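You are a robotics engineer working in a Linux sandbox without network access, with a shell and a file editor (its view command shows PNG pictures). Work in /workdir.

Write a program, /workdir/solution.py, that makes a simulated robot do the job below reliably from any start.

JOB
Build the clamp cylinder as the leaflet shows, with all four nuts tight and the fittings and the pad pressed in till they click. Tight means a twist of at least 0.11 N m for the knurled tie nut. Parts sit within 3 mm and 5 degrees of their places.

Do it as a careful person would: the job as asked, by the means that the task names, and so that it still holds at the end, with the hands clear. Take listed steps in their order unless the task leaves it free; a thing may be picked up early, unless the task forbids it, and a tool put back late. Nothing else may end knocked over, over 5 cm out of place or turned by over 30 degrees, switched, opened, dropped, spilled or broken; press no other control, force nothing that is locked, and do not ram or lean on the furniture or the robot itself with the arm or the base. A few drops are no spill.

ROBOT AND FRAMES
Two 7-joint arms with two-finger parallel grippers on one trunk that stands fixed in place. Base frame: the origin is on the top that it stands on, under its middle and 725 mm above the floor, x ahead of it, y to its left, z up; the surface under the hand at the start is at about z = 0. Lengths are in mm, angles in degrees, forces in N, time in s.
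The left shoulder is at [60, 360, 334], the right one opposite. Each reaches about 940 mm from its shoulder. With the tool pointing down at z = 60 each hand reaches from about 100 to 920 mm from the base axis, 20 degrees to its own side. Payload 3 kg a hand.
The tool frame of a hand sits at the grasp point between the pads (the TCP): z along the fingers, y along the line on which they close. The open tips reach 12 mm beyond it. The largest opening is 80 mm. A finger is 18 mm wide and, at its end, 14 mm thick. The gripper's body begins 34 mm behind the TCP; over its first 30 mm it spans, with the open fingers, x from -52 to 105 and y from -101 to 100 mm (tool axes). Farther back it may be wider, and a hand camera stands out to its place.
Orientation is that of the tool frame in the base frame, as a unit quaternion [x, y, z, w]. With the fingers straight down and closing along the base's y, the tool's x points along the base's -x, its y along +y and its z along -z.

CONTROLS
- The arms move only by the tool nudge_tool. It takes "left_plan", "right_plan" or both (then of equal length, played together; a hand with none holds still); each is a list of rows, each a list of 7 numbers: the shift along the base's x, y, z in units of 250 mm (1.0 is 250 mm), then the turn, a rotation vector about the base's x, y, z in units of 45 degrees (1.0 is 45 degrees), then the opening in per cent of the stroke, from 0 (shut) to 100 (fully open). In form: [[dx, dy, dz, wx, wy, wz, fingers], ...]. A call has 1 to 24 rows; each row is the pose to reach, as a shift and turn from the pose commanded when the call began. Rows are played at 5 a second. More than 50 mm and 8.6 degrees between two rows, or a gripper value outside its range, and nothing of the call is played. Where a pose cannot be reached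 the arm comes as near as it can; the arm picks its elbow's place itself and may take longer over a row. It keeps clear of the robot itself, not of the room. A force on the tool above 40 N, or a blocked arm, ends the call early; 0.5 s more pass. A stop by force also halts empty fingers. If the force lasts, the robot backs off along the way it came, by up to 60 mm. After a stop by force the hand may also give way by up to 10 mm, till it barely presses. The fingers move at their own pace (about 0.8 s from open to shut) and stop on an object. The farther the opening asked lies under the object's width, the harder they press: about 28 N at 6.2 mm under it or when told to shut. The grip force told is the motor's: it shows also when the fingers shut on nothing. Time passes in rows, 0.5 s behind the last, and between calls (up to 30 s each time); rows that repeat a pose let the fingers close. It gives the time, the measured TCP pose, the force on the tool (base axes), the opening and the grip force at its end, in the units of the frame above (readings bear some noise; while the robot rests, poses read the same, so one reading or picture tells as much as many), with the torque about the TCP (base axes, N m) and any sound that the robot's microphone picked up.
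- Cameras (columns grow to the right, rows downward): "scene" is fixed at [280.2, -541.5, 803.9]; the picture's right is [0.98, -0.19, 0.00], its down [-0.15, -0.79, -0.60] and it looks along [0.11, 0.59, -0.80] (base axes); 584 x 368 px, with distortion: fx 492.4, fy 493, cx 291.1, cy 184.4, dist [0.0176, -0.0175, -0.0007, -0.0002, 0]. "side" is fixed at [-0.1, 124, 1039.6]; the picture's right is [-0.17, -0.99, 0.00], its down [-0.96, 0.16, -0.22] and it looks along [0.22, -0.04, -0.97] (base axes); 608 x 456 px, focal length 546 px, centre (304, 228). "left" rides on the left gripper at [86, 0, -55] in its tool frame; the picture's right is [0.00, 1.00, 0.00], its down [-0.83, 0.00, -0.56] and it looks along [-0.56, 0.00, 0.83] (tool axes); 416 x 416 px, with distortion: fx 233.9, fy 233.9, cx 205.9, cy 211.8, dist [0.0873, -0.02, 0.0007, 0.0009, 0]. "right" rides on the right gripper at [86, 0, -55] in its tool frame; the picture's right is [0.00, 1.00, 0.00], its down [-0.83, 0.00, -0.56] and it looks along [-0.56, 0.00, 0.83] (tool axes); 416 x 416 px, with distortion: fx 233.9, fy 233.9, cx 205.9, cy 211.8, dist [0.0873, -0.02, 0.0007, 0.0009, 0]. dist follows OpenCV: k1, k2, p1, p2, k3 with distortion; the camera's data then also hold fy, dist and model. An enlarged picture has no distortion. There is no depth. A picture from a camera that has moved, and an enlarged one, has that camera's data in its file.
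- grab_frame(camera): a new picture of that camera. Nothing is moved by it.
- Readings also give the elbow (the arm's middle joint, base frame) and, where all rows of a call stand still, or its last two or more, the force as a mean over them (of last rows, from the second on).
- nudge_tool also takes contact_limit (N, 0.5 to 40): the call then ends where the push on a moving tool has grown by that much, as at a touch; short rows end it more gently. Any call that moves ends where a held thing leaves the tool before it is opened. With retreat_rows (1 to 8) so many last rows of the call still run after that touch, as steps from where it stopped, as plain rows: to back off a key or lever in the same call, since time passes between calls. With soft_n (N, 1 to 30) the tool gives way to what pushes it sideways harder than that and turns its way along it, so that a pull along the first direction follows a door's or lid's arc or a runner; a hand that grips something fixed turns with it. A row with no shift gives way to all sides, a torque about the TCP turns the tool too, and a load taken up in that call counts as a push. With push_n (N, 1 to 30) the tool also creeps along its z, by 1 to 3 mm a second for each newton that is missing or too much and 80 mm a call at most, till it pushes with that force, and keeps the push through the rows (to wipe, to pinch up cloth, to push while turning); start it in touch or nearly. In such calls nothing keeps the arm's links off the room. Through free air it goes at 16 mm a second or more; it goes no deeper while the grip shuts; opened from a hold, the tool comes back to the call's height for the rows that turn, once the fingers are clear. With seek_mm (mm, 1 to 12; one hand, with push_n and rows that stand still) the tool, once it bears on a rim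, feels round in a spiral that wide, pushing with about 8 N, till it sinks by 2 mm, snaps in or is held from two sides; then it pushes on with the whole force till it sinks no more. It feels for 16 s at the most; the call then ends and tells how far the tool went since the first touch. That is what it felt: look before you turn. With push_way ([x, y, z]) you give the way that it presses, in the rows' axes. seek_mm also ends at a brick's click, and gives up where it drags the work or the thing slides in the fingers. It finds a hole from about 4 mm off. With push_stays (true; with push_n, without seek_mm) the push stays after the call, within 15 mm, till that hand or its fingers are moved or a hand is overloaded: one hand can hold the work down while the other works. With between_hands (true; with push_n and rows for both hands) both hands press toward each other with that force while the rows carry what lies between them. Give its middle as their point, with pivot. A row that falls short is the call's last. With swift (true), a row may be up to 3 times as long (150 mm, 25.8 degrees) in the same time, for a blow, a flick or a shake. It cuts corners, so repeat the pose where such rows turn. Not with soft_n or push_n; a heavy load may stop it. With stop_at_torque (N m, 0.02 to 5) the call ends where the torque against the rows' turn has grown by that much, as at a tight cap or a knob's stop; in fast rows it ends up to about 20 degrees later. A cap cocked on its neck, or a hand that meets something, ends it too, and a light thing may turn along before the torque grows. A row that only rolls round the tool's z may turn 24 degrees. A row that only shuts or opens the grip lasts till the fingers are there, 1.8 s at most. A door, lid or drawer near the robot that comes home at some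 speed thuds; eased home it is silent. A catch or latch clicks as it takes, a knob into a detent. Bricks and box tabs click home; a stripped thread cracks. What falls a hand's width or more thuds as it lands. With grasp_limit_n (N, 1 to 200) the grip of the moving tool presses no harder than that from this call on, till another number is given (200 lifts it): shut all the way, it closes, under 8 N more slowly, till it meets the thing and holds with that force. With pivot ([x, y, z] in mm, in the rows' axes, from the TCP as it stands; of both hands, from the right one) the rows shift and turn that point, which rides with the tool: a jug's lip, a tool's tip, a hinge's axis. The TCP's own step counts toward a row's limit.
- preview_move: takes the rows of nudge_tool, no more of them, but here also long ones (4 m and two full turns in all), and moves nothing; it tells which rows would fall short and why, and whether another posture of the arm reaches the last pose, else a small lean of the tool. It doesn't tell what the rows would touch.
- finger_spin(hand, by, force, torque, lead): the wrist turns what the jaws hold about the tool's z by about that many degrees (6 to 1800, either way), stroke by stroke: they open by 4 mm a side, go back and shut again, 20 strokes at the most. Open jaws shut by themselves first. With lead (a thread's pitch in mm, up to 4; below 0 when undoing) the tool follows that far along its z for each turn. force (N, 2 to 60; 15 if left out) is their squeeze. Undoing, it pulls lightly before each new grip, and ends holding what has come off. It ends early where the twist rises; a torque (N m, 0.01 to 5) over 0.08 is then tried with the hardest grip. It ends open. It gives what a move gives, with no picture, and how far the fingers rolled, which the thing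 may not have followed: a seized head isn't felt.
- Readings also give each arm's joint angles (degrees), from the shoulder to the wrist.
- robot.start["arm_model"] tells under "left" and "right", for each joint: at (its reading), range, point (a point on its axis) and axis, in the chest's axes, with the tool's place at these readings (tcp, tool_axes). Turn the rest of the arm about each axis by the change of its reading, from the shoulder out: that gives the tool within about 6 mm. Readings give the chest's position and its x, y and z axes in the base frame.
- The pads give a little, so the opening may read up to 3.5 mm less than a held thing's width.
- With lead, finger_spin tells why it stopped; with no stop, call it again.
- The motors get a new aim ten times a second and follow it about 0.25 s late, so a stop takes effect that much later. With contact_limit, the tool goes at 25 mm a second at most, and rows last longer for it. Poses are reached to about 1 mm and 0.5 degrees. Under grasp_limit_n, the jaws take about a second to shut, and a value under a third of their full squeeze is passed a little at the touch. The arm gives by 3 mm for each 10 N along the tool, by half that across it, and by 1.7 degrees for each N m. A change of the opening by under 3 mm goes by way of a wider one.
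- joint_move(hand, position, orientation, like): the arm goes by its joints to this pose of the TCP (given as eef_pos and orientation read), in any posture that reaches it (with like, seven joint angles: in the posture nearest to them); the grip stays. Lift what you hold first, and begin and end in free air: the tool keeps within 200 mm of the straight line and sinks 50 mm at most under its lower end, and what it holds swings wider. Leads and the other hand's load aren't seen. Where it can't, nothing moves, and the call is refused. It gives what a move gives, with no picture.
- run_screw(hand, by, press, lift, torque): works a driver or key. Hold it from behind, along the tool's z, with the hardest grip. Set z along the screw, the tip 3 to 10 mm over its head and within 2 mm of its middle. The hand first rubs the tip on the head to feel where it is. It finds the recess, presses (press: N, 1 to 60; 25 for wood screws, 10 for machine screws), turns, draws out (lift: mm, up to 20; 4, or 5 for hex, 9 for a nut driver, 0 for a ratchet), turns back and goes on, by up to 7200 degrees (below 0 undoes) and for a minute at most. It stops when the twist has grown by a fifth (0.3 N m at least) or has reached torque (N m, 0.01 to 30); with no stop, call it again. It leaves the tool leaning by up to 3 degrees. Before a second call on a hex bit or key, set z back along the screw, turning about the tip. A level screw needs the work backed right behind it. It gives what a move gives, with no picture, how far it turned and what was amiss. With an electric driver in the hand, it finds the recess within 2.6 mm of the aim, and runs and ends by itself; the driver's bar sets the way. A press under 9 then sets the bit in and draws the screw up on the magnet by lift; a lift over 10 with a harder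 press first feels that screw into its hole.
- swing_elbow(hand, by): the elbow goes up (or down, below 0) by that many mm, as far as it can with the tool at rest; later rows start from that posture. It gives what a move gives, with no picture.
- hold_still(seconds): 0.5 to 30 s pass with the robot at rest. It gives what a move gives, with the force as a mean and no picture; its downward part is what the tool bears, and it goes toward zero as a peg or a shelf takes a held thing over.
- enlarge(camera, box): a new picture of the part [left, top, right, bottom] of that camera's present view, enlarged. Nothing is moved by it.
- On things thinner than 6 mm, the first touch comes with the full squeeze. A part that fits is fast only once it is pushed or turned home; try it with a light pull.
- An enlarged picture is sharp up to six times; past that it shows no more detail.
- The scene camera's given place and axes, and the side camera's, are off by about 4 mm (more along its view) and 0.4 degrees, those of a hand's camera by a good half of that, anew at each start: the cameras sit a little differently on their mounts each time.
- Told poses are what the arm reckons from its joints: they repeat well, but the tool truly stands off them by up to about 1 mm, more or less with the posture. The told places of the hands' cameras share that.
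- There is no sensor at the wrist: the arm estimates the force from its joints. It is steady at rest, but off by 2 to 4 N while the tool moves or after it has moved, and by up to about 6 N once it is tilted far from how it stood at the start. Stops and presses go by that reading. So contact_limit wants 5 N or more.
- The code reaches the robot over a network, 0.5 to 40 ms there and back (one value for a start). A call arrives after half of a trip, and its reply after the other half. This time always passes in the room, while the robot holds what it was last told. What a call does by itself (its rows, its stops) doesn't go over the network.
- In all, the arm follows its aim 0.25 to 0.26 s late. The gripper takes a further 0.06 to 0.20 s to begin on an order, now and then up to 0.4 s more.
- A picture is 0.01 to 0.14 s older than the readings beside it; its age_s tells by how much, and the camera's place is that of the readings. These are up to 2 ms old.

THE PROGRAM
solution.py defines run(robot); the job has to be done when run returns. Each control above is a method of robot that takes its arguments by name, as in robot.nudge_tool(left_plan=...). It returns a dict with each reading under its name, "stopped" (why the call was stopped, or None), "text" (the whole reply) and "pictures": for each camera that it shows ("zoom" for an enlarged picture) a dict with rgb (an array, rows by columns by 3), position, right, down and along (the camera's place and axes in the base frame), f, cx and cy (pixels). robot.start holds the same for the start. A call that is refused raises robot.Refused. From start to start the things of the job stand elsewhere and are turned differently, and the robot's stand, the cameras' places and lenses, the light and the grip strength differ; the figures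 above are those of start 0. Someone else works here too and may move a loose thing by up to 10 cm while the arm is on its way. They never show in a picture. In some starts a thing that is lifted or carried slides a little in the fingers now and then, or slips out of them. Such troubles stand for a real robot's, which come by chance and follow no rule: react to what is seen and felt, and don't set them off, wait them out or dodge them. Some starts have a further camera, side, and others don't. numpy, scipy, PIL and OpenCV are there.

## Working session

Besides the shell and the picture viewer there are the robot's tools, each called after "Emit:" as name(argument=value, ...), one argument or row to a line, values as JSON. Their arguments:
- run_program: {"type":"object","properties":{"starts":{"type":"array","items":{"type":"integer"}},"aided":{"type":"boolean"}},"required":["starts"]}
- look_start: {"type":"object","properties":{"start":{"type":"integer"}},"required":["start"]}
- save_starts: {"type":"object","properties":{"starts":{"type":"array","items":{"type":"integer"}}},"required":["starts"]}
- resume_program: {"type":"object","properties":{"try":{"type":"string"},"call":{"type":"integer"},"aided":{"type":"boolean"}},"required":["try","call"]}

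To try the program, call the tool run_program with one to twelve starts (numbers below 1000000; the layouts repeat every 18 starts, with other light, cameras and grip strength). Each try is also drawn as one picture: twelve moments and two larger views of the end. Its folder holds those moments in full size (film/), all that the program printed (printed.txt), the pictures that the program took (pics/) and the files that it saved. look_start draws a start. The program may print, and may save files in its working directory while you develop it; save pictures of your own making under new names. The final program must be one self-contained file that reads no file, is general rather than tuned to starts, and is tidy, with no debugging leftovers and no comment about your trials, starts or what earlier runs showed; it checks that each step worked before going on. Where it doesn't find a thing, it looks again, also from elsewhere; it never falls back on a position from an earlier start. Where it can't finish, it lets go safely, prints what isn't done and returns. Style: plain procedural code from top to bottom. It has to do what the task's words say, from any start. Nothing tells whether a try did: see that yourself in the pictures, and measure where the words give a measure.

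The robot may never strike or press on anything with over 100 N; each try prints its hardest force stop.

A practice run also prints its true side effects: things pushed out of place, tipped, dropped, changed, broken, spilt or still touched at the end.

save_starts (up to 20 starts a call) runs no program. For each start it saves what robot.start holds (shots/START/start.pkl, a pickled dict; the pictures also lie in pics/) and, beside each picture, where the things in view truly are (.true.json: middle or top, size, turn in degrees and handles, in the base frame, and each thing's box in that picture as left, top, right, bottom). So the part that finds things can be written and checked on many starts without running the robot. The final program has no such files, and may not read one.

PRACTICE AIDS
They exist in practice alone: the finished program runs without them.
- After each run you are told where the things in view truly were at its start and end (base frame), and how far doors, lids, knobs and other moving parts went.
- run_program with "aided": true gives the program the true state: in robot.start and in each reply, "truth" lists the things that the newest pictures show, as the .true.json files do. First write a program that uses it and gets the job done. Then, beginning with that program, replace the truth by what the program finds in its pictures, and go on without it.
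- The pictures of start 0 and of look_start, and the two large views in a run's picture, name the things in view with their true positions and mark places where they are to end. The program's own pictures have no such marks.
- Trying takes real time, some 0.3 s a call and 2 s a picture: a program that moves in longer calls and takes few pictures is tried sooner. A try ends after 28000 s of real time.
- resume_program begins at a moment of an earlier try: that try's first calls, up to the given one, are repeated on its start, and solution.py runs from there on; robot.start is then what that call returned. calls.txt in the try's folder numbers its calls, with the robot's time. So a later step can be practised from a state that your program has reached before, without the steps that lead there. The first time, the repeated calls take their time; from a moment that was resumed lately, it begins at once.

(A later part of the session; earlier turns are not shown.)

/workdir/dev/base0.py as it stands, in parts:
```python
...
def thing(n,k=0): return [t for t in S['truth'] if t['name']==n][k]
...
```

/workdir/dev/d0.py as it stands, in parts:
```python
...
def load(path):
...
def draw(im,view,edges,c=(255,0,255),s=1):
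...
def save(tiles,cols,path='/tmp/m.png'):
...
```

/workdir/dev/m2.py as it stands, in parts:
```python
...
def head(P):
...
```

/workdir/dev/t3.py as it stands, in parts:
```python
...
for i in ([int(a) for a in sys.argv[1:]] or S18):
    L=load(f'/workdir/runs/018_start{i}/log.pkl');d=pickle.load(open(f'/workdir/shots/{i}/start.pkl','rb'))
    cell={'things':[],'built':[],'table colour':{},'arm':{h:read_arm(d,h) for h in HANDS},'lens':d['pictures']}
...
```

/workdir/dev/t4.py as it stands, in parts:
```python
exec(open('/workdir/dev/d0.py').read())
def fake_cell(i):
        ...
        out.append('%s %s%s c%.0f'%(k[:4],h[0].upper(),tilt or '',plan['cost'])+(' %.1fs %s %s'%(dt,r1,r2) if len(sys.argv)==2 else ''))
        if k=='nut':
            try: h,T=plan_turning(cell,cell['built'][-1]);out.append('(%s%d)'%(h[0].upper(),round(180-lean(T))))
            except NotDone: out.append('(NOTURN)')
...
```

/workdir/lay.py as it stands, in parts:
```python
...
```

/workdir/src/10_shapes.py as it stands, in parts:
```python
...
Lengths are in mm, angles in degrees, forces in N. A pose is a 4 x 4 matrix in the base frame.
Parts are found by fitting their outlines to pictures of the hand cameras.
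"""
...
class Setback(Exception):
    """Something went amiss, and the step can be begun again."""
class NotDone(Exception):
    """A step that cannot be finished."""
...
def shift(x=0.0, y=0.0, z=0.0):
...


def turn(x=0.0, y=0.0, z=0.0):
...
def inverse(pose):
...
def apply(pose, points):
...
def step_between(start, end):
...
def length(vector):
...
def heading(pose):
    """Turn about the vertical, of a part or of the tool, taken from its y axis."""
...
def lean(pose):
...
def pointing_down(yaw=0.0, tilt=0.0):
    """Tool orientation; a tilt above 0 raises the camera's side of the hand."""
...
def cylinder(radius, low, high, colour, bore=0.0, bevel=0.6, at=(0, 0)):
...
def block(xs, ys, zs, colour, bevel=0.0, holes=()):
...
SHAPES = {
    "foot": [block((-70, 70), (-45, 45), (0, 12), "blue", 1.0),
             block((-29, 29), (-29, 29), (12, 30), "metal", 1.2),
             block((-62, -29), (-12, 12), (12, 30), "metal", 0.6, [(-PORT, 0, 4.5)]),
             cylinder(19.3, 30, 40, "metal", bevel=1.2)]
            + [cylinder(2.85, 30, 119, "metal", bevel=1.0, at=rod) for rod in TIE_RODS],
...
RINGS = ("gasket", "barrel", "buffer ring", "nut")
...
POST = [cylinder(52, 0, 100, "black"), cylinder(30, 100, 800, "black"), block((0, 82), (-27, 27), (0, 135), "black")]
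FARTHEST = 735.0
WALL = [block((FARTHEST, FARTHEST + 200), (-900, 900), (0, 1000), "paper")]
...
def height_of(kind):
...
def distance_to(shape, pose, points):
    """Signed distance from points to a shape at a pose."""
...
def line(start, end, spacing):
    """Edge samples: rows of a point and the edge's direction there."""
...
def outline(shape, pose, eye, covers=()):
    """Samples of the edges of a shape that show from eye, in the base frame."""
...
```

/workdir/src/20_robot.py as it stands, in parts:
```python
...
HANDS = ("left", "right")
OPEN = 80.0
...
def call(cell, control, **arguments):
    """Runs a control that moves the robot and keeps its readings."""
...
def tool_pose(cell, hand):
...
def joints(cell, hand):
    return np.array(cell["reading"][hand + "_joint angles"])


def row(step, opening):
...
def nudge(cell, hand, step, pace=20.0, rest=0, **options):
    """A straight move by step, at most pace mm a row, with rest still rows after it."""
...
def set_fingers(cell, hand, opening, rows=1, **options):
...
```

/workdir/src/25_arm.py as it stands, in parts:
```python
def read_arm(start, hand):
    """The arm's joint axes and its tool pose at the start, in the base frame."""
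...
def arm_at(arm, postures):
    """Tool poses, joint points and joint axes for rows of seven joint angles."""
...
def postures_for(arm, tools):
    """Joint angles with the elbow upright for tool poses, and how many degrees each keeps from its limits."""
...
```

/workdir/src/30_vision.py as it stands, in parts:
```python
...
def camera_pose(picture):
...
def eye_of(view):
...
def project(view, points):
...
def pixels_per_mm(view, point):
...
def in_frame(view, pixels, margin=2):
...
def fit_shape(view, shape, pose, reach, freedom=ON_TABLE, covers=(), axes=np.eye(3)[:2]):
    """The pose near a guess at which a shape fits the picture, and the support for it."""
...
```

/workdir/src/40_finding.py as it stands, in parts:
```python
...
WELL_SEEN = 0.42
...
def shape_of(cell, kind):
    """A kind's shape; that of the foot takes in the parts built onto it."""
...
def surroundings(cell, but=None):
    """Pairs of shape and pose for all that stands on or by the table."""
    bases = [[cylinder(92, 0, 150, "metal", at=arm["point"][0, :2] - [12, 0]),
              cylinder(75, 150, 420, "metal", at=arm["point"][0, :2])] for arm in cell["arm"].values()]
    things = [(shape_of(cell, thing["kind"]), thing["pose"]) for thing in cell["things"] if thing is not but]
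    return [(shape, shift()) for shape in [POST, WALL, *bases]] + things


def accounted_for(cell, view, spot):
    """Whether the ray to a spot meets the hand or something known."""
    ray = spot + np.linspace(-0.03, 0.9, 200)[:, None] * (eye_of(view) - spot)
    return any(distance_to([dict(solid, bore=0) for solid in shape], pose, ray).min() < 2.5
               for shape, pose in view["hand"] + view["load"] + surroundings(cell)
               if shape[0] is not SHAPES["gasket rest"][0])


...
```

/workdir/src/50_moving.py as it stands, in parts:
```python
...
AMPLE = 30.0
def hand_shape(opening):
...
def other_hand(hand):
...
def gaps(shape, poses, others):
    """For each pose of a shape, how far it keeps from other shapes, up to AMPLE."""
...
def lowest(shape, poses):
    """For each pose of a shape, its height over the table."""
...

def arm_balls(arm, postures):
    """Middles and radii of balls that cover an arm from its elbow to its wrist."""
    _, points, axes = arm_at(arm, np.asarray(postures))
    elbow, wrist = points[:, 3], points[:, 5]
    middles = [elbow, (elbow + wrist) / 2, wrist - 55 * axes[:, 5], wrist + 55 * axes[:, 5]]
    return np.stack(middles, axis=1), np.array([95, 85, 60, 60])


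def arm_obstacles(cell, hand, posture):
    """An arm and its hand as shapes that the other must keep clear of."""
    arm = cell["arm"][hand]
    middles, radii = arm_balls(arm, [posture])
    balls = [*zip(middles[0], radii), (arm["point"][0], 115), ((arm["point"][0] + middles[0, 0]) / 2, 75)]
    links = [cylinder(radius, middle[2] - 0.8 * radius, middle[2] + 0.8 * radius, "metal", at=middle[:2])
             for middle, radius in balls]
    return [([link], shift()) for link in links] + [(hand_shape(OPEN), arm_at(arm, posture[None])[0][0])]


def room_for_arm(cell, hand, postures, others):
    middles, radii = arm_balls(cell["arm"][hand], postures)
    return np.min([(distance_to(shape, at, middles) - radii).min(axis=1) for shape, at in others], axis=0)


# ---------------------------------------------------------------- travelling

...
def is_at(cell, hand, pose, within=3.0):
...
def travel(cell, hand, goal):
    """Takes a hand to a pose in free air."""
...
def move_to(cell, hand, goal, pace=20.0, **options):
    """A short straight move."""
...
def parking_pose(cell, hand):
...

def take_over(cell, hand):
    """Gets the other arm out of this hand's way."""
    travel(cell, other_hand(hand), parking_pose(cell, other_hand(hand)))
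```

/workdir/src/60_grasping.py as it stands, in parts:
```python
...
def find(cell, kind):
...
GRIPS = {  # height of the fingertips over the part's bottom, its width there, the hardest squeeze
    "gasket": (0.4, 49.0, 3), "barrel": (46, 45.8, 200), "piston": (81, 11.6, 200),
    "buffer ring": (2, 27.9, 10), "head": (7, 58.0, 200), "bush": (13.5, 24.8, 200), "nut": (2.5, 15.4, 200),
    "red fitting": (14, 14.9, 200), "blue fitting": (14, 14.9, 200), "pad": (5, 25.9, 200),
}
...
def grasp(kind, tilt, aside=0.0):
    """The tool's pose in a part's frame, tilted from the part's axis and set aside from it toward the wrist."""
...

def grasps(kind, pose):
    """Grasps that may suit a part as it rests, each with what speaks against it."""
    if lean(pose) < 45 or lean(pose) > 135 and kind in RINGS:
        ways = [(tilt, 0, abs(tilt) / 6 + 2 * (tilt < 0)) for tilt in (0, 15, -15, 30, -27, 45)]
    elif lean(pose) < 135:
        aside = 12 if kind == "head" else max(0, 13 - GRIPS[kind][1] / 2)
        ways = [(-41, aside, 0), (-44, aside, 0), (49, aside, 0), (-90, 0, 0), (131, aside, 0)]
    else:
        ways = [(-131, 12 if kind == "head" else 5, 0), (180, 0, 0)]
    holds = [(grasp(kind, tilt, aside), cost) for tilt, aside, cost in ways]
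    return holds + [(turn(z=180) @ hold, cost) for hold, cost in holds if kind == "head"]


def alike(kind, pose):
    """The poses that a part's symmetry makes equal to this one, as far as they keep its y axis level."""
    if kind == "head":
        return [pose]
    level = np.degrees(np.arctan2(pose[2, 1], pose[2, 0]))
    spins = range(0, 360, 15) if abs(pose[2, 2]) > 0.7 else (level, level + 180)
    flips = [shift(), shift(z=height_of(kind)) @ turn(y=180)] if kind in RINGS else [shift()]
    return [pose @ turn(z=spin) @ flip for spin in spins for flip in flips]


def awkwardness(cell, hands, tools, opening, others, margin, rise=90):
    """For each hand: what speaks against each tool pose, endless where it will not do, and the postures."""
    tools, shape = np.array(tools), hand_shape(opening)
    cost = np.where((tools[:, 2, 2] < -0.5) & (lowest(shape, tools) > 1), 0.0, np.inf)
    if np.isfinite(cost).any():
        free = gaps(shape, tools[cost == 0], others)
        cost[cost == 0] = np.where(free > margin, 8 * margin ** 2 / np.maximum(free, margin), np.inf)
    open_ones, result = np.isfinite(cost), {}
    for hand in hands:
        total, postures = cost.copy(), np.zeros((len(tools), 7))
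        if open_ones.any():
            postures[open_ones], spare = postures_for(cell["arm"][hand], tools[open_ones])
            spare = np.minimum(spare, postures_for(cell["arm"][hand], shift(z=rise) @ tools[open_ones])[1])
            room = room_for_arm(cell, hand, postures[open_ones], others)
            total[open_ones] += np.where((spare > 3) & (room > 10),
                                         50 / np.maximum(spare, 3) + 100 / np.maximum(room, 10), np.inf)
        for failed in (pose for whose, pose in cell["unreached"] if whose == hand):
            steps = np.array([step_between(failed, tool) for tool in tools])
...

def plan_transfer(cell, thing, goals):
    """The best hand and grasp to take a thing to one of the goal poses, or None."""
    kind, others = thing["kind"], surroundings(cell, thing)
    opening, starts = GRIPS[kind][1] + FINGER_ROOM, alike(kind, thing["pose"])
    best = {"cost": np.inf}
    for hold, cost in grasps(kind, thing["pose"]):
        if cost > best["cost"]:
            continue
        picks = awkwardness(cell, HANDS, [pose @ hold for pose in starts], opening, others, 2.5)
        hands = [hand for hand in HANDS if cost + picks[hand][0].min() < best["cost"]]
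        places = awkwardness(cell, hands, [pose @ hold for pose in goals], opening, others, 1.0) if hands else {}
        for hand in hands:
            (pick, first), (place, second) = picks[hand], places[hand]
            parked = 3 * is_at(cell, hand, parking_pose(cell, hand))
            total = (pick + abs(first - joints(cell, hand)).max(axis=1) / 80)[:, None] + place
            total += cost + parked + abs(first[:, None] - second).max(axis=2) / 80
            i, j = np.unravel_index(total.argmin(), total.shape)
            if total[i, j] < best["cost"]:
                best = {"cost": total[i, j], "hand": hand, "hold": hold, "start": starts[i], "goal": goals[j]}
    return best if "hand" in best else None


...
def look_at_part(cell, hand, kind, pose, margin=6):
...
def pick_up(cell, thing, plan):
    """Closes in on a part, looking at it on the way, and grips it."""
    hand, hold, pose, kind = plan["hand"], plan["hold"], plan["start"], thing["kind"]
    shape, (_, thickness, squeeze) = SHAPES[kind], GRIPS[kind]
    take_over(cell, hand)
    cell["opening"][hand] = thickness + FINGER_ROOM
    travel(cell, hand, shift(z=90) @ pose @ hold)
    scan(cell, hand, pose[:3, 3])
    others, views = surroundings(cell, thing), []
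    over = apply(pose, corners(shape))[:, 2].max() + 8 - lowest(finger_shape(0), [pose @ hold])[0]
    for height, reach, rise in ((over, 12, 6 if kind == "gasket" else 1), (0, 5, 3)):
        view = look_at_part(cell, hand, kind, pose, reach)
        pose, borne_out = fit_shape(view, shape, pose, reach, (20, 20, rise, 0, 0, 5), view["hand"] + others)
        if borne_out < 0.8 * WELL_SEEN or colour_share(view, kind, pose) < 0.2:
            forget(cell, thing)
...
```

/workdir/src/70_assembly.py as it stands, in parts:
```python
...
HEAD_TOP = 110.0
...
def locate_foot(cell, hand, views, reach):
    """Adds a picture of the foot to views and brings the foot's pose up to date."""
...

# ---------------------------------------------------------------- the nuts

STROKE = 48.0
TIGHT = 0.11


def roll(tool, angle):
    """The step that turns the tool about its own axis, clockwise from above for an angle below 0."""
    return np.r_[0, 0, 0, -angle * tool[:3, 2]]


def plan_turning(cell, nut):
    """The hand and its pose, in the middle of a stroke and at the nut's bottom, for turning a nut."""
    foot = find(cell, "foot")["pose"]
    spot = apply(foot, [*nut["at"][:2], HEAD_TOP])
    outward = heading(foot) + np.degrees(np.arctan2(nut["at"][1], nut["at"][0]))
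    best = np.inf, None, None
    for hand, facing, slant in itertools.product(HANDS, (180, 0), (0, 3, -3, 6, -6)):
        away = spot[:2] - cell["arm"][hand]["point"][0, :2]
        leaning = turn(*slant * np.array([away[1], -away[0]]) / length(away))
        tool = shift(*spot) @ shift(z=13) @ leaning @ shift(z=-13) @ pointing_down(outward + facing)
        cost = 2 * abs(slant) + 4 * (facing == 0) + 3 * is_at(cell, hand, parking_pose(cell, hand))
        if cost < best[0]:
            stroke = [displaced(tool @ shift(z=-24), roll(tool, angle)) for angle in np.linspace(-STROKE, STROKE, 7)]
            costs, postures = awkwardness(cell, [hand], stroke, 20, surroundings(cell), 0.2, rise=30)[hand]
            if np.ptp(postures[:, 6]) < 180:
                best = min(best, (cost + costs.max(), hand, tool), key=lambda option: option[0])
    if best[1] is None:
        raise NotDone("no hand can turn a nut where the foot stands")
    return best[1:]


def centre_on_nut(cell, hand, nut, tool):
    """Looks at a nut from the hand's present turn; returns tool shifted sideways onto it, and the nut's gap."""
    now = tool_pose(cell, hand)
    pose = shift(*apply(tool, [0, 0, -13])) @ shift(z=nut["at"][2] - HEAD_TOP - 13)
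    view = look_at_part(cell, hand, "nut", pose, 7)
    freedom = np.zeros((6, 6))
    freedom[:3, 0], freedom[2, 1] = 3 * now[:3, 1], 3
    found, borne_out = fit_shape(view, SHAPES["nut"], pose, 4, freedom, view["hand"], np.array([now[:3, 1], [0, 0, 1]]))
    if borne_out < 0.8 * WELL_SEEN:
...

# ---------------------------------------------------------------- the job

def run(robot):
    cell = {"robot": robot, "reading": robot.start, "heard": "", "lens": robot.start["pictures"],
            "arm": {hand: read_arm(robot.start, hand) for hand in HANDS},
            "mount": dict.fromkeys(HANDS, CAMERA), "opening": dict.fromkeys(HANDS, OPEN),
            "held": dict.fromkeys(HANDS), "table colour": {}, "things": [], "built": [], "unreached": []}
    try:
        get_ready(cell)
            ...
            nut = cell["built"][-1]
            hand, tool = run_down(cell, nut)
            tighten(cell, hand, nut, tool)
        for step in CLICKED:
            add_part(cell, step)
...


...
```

View /tmp/m.png

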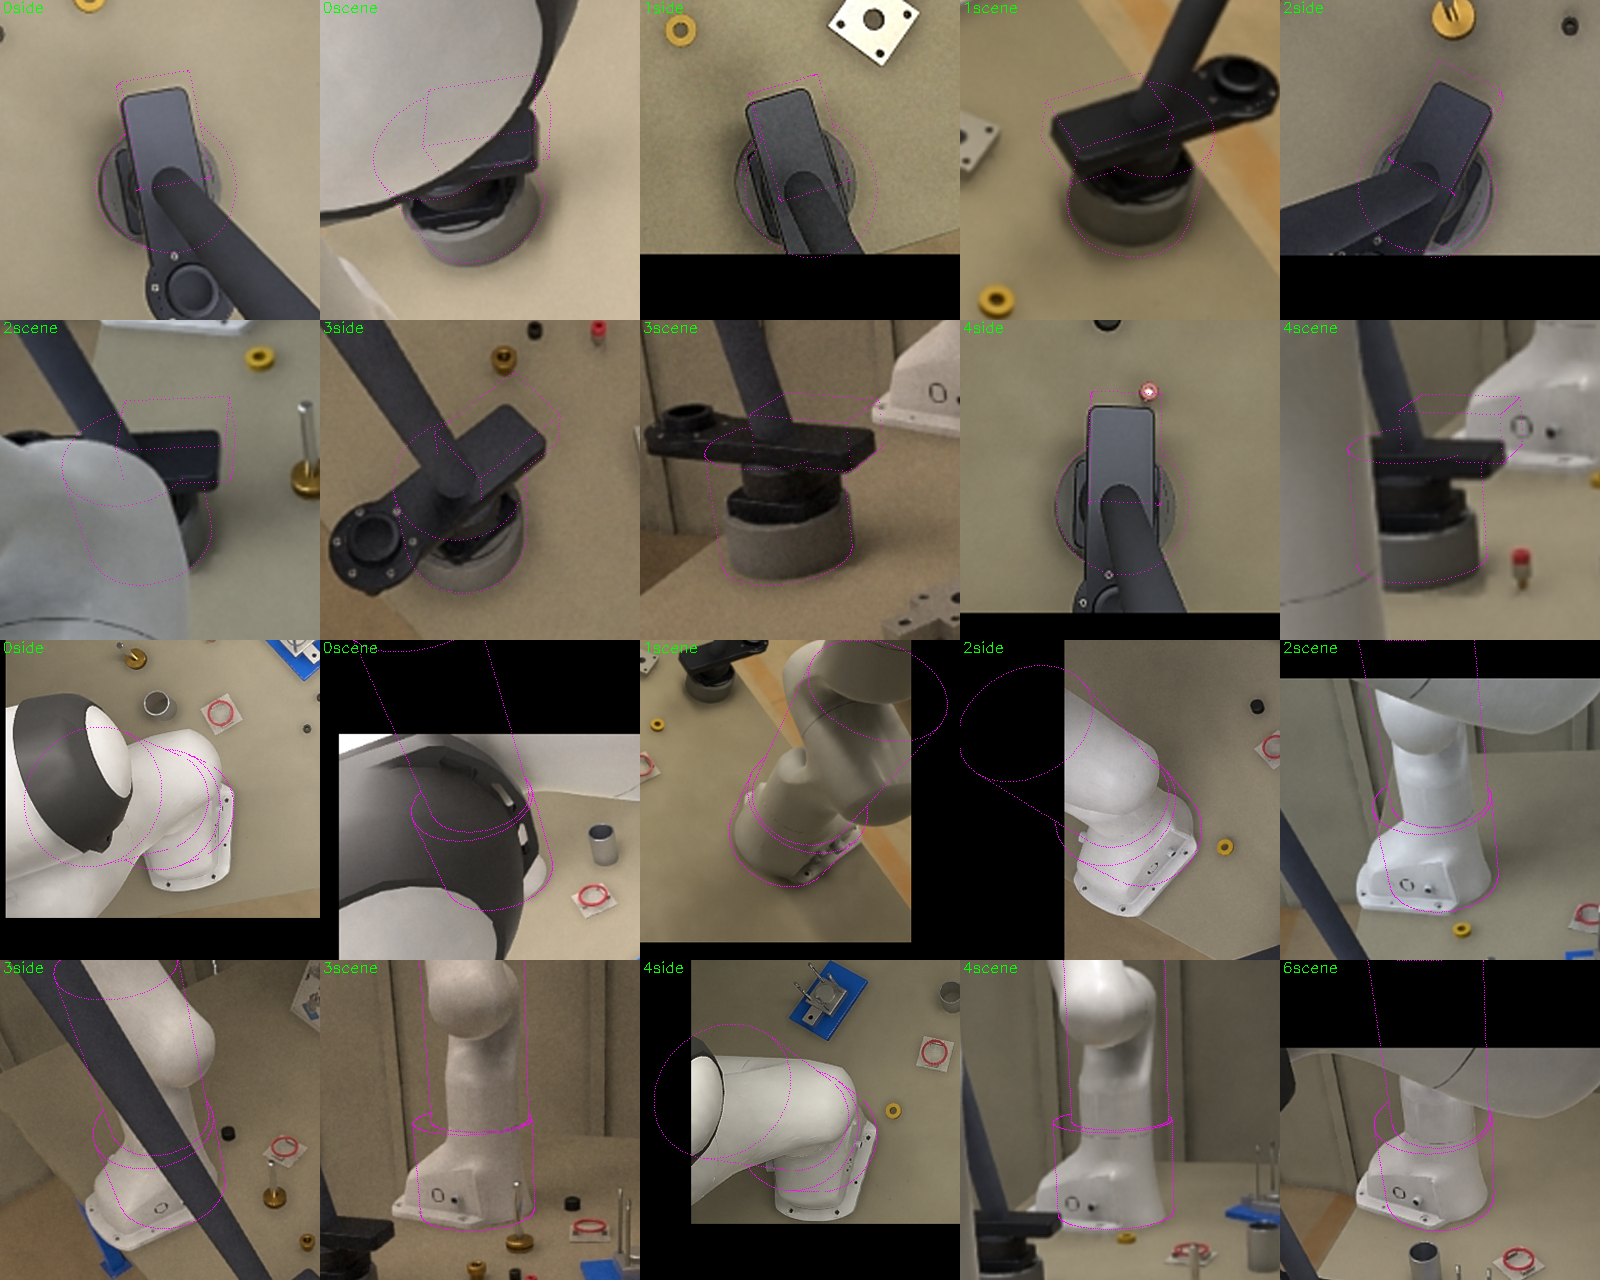

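```bash
cd /workdir && python3 - <<'E'
p='/workdir/src/10_shapes.py';s=open(p).read()
a=s.index('POST = ');b=s.index('FARTHEST = ')
s=s[:a]+'''POST = [cylinder(51, 0, 48, "black"), cylinder(44, 48, 90, "black"), block((-115, 79), (-26, 26), (0, 112), "black"),
        cylinder(20, 112, 800, "black")]
ARM_BASE = [block((-155, 38), (-97, 97), (0, 20), "paper"), cylinder(86, 0, 60, "paper", at=(-8, 0)),
            cylinder(76, 60, 110, "paper", at=(-5, 0)), cylinder(63, 110, 400, "paper")]
'''+s[b:]
open(p,'w').write(s)

p='/workdir/src/40_finding.py';s=open(p).read()
a=s.index('    bases = [[cylinder(92');b=s.index('def accounted_for')
s=s[:a]+'''    bases = [(ARM_BASE, shift(*arm["point"][0, :2])) for arm in cell["arm"].values()]
    things = [(shape_of(cell, thing["kind"]), thing["pose"]) for thing in cell["things"] if thing is not but]
    return [(POST, shift()), (WALL, shift())] + bases + things


'''+s[b:]
open(p,'w').write(s)

p='/workdir/src/50_moving.py';s=open(p).read()
a=s.index('def arm_balls');b=s.index('# ---------------------------------------------------------------- travelling')
s=s[:a]+'''def arm_balls(arm, postures):
    """Middles and radii of balls that cover an arm; the first three are at its shoulder."""
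    _, points, axes = arm_at(arm, np.asarray(postures))
    shoulder, elbow, wrist = points[:, 1], points[:, 3], points[:, 5]
    middles = [shoulder - 70 * axes[:, 1], shoulder + 70 * axes[:, 1], (shoulder + elbow) / 2, elbow,
               (elbow + wrist) / 2, wrist - 60 * axes[:, 5], wrist + 60 * axes[:, 5]]
    return np.stack(middles, axis=1), np.array([65, 65, 75, 100, 80, 58, 58])


def arm_obstacles(cell, hand, posture):
    """An arm and its hand as shapes that the other must keep clear of."""
    arm = cell["arm"][hand]
    middles, radii = arm_balls(arm, [posture])
    links = [([cylinder(radius, -radius, radius, "paper")], shift(*middle)) for middle, radius in zip(middles[0], radii)]
    return links + [(hand_shape(OPEN), arm_at(arm, posture[None])[0][0])]


def room_for_arm(cell, hand, postures, others):
    middles, radii = arm_balls(cell["arm"][hand], postures)
    return np.min([(distance_to(shape, at, middles) - radii)[:, 3:].min(axis=1) for shape, at in others], axis=0)


'''+s[b:]
s=s.replace('''def take_over(''','''def parked_arm(cell, hand):
    return arm_obstacles(cell, hand, postures_for(cell["arm"][hand], [parking_pose(cell, hand)])[0][0])


def take_over(''')
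open(p,'w').write(s)

p='/workdir/src/60_grasping.py';s=open(p).read()
a=s.index('def grasps(');b=s.index('def plan_transfer')
s=s[:a]+'''def grasps(kind, pose):
    """Grasps that may suit a part as it rests, each with what speaks against it, the best first."""
    if lean(pose) < 45 or lean(pose) > 135 and kind in RINGS:
        ways = [(tilt, 0, abs(tilt) / 5 + 2 * (tilt < 0)) for tilt in (0, 12, -12, 24, -21, -28, 33, 42, 48, 56)]
    elif lean(pose) < 135:
        aside = 12 if kind == "head" else max(0, 13 - GRIPS[kind][1] / 2)
        ways = [(-41, aside, 0), (-44, aside, 0), (49, aside, 0), (-90, 0, 0), (131, aside, 0)]
    else:
        ways = [(-131, 12 if kind == "head" else 5, 0), (180, 0, 0)]
    sites = [(shift(), 0)]
    if kind == "head":
        sites = [(shift(x, y) @ turn(z=90 * (y != 0) + flip), abs(x) / 4 + abs(y) / 1.5)
                 for x, y in ((0, 0), (16, 0), (-16, 0), (0, 23), (0, -23)) for flip in (0, 180)]
    holds = [(site @ grasp(kind, tilt, aside), cost + extra) for tilt, aside, cost in ways for site, extra in sites]
    return sorted(holds, key=lambda pair: pair[1])


def alike(kind, pose):
    """The poses that a part's symmetry makes equal to this one, as far as they keep its y axis level."""
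    if kind == "head":
        return [pose]
    level = np.degrees(np.arctan2(pose[2, 1], pose[2, 0]))
    spins = range(0, 360, 10) if abs(pose[2, 2]) > 0.7 else (level, level + 180)
    flips = [shift(), shift(z=height_of(kind)) @ turn(y=180)] if kind in RINGS else [shift()]
    return [pose @ turn(z=spin) @ flip for spin in spins for flip in flips]


def awkwardness(cell, hands, tools, opening, others, margin, rise=80):
    """For each hand: what speaks against each tool pose, endless where it will not do, and the postures.

    The hand has to keep margin from other things, there and on its way up by rise.
    """
    tools, shape = np.array(tools), hand_shape(opening)
    raised = shift(z=rise) @ tools
    free = np.where((tools[:, 2, 2] < -0.4) & (lowest(shape, tools) > 1), AMPLE, 0.0)
    for poses in (tools, (tools + raised) / 2, raised):
        if (free > margin).any():
            free[free > margin] = np.minimum(free[free > margin], gaps(shape, poses[free > margin], others))
    fit, result = free > margin, {}
    for hand in hands:
        cost, postures = np.full(len(tools), np.inf), np.zeros((len(tools), 7))
        if fit.any():
            parked = parked_arm(cell, other_hand(hand))
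            postures[fit], spare = postures_for(cell["arm"][hand], tools[fit])
            spare = np.minimum(spare, postures_for(cell["arm"][hand], raised[fit])[1])
            room = np.minimum(room_for_arm(cell, hand, postures[fit], others + parked), gaps(shape, raised[fit], parked))
            cost[fit] = np.where((spare > 3) & (room > 8),
                                 8 * margin ** 2 / free[fit] + 50 / np.maximum(spare, 3) + 100 / np.maximum(room, 8), np.inf)
        for failed in (pose for whose, pose in cell["unreached"] if whose == hand):
            steps = np.array([step_between(failed, tool) for tool in tools])
            cost[(length(steps[:, :2]) < 25) & (length(steps[:, 3:]) < 25)] += 50
        result[hand] = cost, postures
    return result


'''+s[b:]
s=s.replace('''        if cost > best["cost"]:
            continue
''','''        if cost + 7 > best["cost"]:
            break
        if gaps(hand_shape(opening), [hold], [(SHAPES[kind], shift())])[0] < 1:
            continue
''')
s=s.replace("travel(cell, hand, shift(z=90) @ pose @ hold)","travel(cell, hand, shift(z=80) @ pose @ hold)")
open(p,'w').write(s)

p='/workdir/src/70_assembly.py';s=open(p).read()
a=s.index('# ---------------------------------------------------------------- the nuts');b=s.index('# ---------------------------------------------------------------- the job')
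s=s[:a]+'''# ---------------------------------------------------------------- the nuts

TIGHT = 0.11
CLEAR_OF_NUT, LIGHT_ON_NUT = 20.0, 12.5


def rolled(axis, height, angle):
    """The tool's pose at a height over the head, turned anticlockwise from above by an angle."""
    return axis @ shift(z=-height) @ turn(z=-angle)


def plan_turning(cell, nut):
    """How to turn a nut: the hand, its pose at the nut's bottom in the middle of a stroke, and half a stroke."""
    foot = find(cell, "foot")["pose"]
    spot = apply(foot, [*nut["at"][:2], HEAD_TOP])
    outward = heading(foot) + np.degrees(np.arctan2(nut["at"][1], nut["at"][0]))
    angles, best = np.arange(-46, 47, 11.5), {"cost": np.inf}
    for slant, facing, hand in itertools.product((0, 3, -3, 6, -6), (180, 0), HANDS):
        away = spot[:2] - cell["arm"][hand]["point"][0, :2]
        leaning = turn(*slant * np.array([away[1], -away[0]]) / length(away))
        axis = shift(*spot) @ shift(z=13) @ leaning @ shift(z=-13) @ pointing_down(outward + facing)
        fixed = 2 * abs(slant) + 4 * (facing == 0) + 3 * is_at(cell, hand, parking_pose(cell, hand))
        if fixed + 4 > best["cost"]:
            continue
        stroke = [rolled(axis, 24, angle) for angle in angles]
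        others = surroundings(cell, find(cell, "foot"))
        costs, postures = awkwardness(cell, [hand], stroke, CLEAR_OF_NUT, others, 4, 50)[hand]
        for i, j in itertools.combinations(range(len(angles)), 2):
            cost = fixed + costs[i:j + 1].max() + 16 * (8 / (j - i) - 1)
            if j - i > 2 and cost < best["cost"] and np.ptp(postures[i:j + 1, 6]) < 180:
                best = {"cost": cost, "hand": hand, "nut": nut, "half": (angles[j] - angles[i]) / 2,
                        "axis": rolled(axis, 0, (angles[i] + angles[j]) / 2), "bias": (angles[i] + angles[j]) / 2}
    if "hand" not in best:
        raise NotDone("no hand can turn a nut where the foot stands")
    return best


def go_to_nut(cell, nut):
    """Brings open fingers round a nut; returns the plan for turning it."""
    plan = plan_turning(cell, nut)
    hand, views = plan["hand"], []
    take_over(cell, hand)
    cell["opening"][hand] = CLEAR_OF_NUT + 2
    on_foot = inverse(find(cell, "foot")["pose"]) @ plan["axis"]
    travel(cell, hand, rolled(plan["axis"], 74, 0))
    for height, reach in ((40, 15), (24, 3)):
        plan["axis"] = locate_foot(cell, hand, views, reach) @ on_foot
        move_to(cell, hand, rolled(plan["axis"], height, 0), 12)
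    return plan


def centre_on_nut(cell, plan):
    """Shifts the plan's axis onto the nut, across the camera's view; returns the nut's gap to the head."""
    nut, across = plan["nut"], tool_pose(cell, plan["hand"])[:3, 1]
    pose = shift(*apply(plan["axis"], [0, 0, -13])) @ shift(z=nut["at"][2] - HEAD_TOP - 13)
    view = look_at_part(cell, plan["hand"], "nut", pose, 7)
    freedom = np.zeros((6, 6))
    freedom[:3, 0], freedom[2, 1] = 3 * across, 3
    found, borne_out = fit_shape(view, SHAPES["nut"], pose, 4, freedom, view["hand"], np.array([across, [0, 0, 1]]))
    if borne_out < 0.8 * WELL_SEEN:
        raise Setback("a nut is not to be seen on its rod")
    step = found[:3, 3] - pose[:3, 3]
    plan["axis"] = shift(*step[:2]) @ plan["axis"]
    nut["at"] = nut["at"] + [0, 0, step[2]]
    return nut["at"][2] - HEAD_TOP


def roll_through(cell, plan, height, stops, pace=23.5):
    """Centres the hand on the plan's axis, then rolls it to each stop, a pair of an angle and an opening."""
    hand, now = plan["hand"], tool_pose(cell, plan["hand"])
    angle = step_between(plan["axis"], now)[5]
    rows = [row(step_between(now, rolled(plan["axis"], height, angle)), cell["opening"][hand])]
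    for goal, opening in stops:
        for angle in np.linspace(angle, goal, int(abs(goal - angle) / pace) + 2)[1:]:
            rows.append(row(step_between(now, rolled(plan["axis"], height, angle)), opening))
    cell["opening"][hand] = stops[-1][1]
    if call(cell, "nudge_tool", **{hand + "_plan": rows})["stopped"]:
        raise Setback("the hand was stopped while it turned a nut")


def run_down(cell, plan):
    """Turns a nut with a light grip till it is down on the head, looking at it from either end of the stroke."""
    half, seen = plan["half"], []
    back, forth = [(half, CLEAR_OF_NUT)], [(-half, LIGHT_ON_NUT)]
    repeats = (22 // int(2 * half / 23.5 + 1) - 1) // 2
    roll_through(cell, plan, 23, back)
    for count in range(30):
        seen.append(centre_on_nut(cell, plan))
        if count > 3 and seen[-1] < 1.5 and seen[-3] - seen[-1] < 0.5:
            return
        if count % 2:
            roll_through(cell, plan, 22.5, (back + forth) * repeats + back)
        else:
            roll_through(cell, plan, 22.5, (forth + back) * repeats + forth + [(-half, CLEAR_OF_NUT)])
    raise Setback("a nut does not go down")


def twist_reading(cell, hand):
    return np.mean([call(cell, "hold_still", seconds=0.5)[hand + "_moment"][2] for _ in range(2)])


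def tighten(cell, plan):
    """Turns a nut with the hardest grip till it bears the asked twist."""
    hand, twists = plan["hand"], []
    half = min(plan["half"], 22)
    middle = np.clip(-plan["bias"], half - plan["half"], plan["half"] - half)
    for count in range(14):
        roll_through(cell, plan, 17 if count else 23, [(middle + half, CLEAR_OF_NUT)])
        centre_on_nut(cell, plan)
        roll_through(cell, plan, 17, [(middle + half, 0), (middle - half, 0)], 11.5)
        loaded = twist_reading(cell, hand)
        set_fingers(cell, hand, CLEAR_OF_NUT)
        twists.append(loaded - twist_reading(cell, hand))
        if len(twists) > 1 and min(twists[-2:]) > TIGHT:
            break
    plan["nut"]["at"][2] = HEAD_TOP
    nudge(cell, hand, [0, 0, 40], 12)


'''+s[b:]
s=s.replace('''            hand, tool = run_down(cell, nut)
            tighten(cell, hand, nut, tool)
''','''            plan = go_to_nut(cell, nut)
            run_down(cell, plan)
            tighten(cell, plan)
''')
open(p,'w').write(s)
E
sed -i "s/shift(z=90)/shift(z=80)/; s/try: h,T=plan_turning(cell,cell\['built'\]\[-1\]);out.append('(%s%d)'%(h\[0\].upper(),round(180-lean(T))))/try: q=plan_turning(cell,cell['built'][-1]);out.append('(%s%d %d)'%(q['hand'][0].upper(),round(180-lean(q['axis'])),q['half']))/" dev/t4.py
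sed -i "s/^        if k=='nut':/        if k=='nut':\n            cell['built'][-1]['at']=step['at']-[0,0,6]/" dev/t4.py
(python3 dev/t4.py 0 1 2 3 4 5 6 7 8 > /tmp/o1 2>&1 &  python3 dev/t4.py 9 10 11 12 13 14 15 16 17 > /tmp/o2 2>&1; wait); cat /tmp/o1 /tmp/o2
```

```text
layout 0 [328. 106.]
    NO ROUTE right [283.26  76.95 107.29]
    gask R-12 c19, barr R33 c27, pist R24 c20, buff R12 c15, head L c21, bush L c20, nut L c17, (L0 46), nut R12 c19, (R0 46), nut R c13, (R0 46), nut R12 c18, (R0 46), red  R42 c28, blue R c16, pad R c13 22s
layout 1 [401. 284.]
    NO ROUTE left [401.54 283.11 216.36]
    gask R c13, barr R c13, pist R c12, buff R24 c18, head L12 c24, bush L12 c25, nut L12 c19, (R0 46), nut L c15, (R0 46), nut L c18, (L0 46), nut R c17, (R0 46), red  R42 c23, blue L12 c24, pad R c16 20s
layout 2 [316. 116.]
    red fitting [451.  84.] RELAY ('right', 15, array([310., -60.]))
    gask R c12, barr R c13, pist R24 c17, buff R-21 c23, head L c23, bush R c19, nut R c13, (R0 46), nut R c16, (R0 46), nut R12 c16, (R0 46), nut R12 c17, (R0 46), red  R42 c23, blue R c13, pad R c13 19s
layout 3 [343. 153.]
    gask R-12 c18, barr R c12, pist R-12 c19, buff R c13, head R24 c20, bush R12 c18, nut R c13, (R0 46), nut R c12, (R0 46), nut L12 c22, (R0 46), nut R c17, (R0 46), red  R42 c24, blue R c14, pad R42 c24 18s
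layout 4 [309. 385.]
    red fitting [ 97. -29.] RELAY ('right', 26, array([310.,  30.]))
    red fitting NO PLAN
    gask R24 c18, barr R12 c20, pist R24 c20, buff R48 c30, head R24 c27, bush R12 c23, nut R33 c22, (NOTURN), nut R24 c21, (NOTURN), nut R42 c28, (NOTURN), nut R33 c24, (NOTURN), blue R c16, pad R24 c19 25s
layout 5 [308. -37.]
    gask R c14, barr R12 c20, pist R24 c17, buff R c16, head L33 c27, bush L c17, nut L c14, (L0 46), nut L c13, (L0 46), nut L c15, (L0 40), nut L12 c16, (L0 46), red  L42 c24, blue L c15, pad L c15 17s
layout 6 [194.  62.]
    head [ 112.45 -205.82] RELAY ('left', 41, array([340.,  60.]))
    gask R c13, barr R33 c25, pist R c13, buff R12 c18, head R c16, bush R12 c24, nut R12 c16, (R0 46), nut R c13, (R0 40), nut L24 c23, (R0 46), nut L12 c17, (R0 46), red  L42 c24, blue L12 c22, pad R c17 22s
layout 7 [172. -22.]
    red fitting [387. -16.] RELAY ('right', 12, array([400.,  60.]))
    red fitting NO PLAN
    gask R c16, barr R c17, pist R c17, buff R c17, head L c21, bush L12 c22, nut R c20, (R0 46), nut R12 c20, (R0 46), nut R12 c19, (R0 46), nut R c17, (R0 46), blue R c16, pad R12 c18 23s
layout 8 [434. 230.]
    gask R c14, barr R c17, pist R c11, buff R c12, head R c16, bush L c22, nut L c14, (R0 46), nut L c16, (L0 46), nut L c18, (R0 46), nut L c14, (L0 46), red  L42 c25, blue L c15, pad L c15 18s
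  lying {'name': 'red air fitting', 'centre': [405.0, -135.0, 8.0], 'size': [15.0, 15.0, 31.0], 'yaw': -126.0, 'tilt': 90, 'foot_top_z': [-2.0, 17.0]}
layout 9 [319.   8.]
    gask R c13, barr R c13, pist R42 c21, buff R24 c20, head L c19, bush L56 c29, nut L c16, (L0 46), nut R c18, (R0 46), nut L42 c25, (L0 46), nut L c15, (R0 46), red  R-41 c39, blue R c15, pad R c13 17s
layout 10 [218.  83.]
    gask R c14, barr R c13, pist R24 c18, buff R c13, head R c29, bush R33 c26, nut R c14, (R0 46), nut R42 c38, (R0 46), nut R24 c21, (R0 46), nut R12 c20, (R0 46), red  R42 c24, blue L33 c29, pad R c16 21s
layout 11 [327.  60.]
    gask R c13, barr R c13, pist R c12, buff R c14, head L c20, bush L33 c25, nut R48 c26, (R0 46), nut R c16, (R0 46), nut R c17, (R0 46), nut R24 c26, (R0 46), red  R42 c23, blue R24 c20, pad R c15 20s
layout 12 [151. -84.]
    red fitting [223.  31.] RELAY ('left', 15, array([430., -60.]))
    red fitting NO PLAN
    gask L12 c27, barr L12 c18, pist L24 c19, buff L48 c26, head L12 c17, bush L12 c21, nut L12 c18, (L0 46), nut L24 c18, (NOTURN), nut L c14, (L0 46), nut L24 c18, (R6 46), blue L c15, pad L42 c24 22s
layout 13 [270. -78.]
    gask R24 c18, barr L c16, pist R c22, buff R12 c17, head L c19, bush L c16, nut L c14, (L0 46), nut L c13, (L0 46), nut L c14, (L0 46), nut L c13, (L0 46), red  L42 c25, blue L c14, pad L24 c20 18s
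layout 14 [312. 285.]
    buffer ring [167. 315.] RELAY None
    buffer ring NO PLAN
    red fitting [102. 199.] RELAY ('right', 19, array([310.,   0.]))
    red fitting NO PLAN
    gask L42 c24, barr L24 c25, pist R c17, head R-12 c39, bush R c17, nut R c14, (R0 46), nut R c13, (R0 46), nut R c16, (R0 46), nut R24 c18, (NOTURN), blue R12 c20, pad L33 c24 21s
layout 15 [270. -10.]
    gask R c14, barr R c14, pist R c14, buff R c16, head L12 c39, bush L c17, nut L c14, (L0 46), nut L c14, (L0 46), nut L c14, (L0 46), nut L c15, (L0 46), red  L42 c25, blue L c15, pad R c18 17s
layout 16 [617.  10.]
    gask R42 c21, barr R c13, pist R c13, buff R c12, head L c18, bush L c16, nut L c14, (L0 34), nut L c14, (L0 17), nut L c12, (L0 23), nut L c12, (R0 46), red  L42 c23, blue L c16, pad R c16 18s
layout 17 [377. 229.]
    gask L33 c29, barr R24 c27, pist R c12, buff L48 c31, head R c17, bush R48 c34, nut R c14, (R0 46), nut R c12, (R0 46), nut R24 c19, (R0 46), nut R c12, (R0 46), red  R48 c33, blue R c20, pad L12 c21 17s
```

```bash
cd /workdir && cat > /tmp/a.py <<'E'
exec(open('/workdir/dev/d0.py').read())
tiles=[]
def V(p): return {'camera':camera_pose(p),'f':p['f'],'centre':np.array([p['cx'],p['cy']])-.5,'rgb':p['rgb']}
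for h in HANDS:
  n=0
  for i in range(18):
    d=pickle.load(open(f'/workdir/shots/{i}/start.pkl','rb'));arm=read_arm(d,h)
    T,P,A=arm_at(arm,np.array([d[h+'_joint angles']]));t=P[0,5]
    for c in ('side','scene'):
        v=V(d['pictures'][c]);px=project(v,t)
        if in_frame(v,px,10) and n<8:
            s=pixels_per_mm(v,t)*230;k=200/s
            M=np.array([[k,0,200-k*px[0]],[0,k,200-k*px[1]]]);im=cv2.warpAffine(v['rgb'],M,(400,400),flags=cv2.INTER_CUBIC)
            v2=dict(v,f=v['f']*k,centre=(v['centre']-px)*k+200)
            draw(im,v2,line(t,t+130*A[0,5],2),(0,255,0));draw(im,v2,line(t,t-60*A[0,5],2),(255,0,0));draw(im,v2,outline(hand_shape(80),T[0],eye_of(v)))
            cv2.putText(im,f'{i}{c}{h}',(2,12),0,.5,(0,255,0));tiles.append(im);n+=1
save(tiles,4)
E
python3 /tmp/a.py
```

```text
(no output)
```

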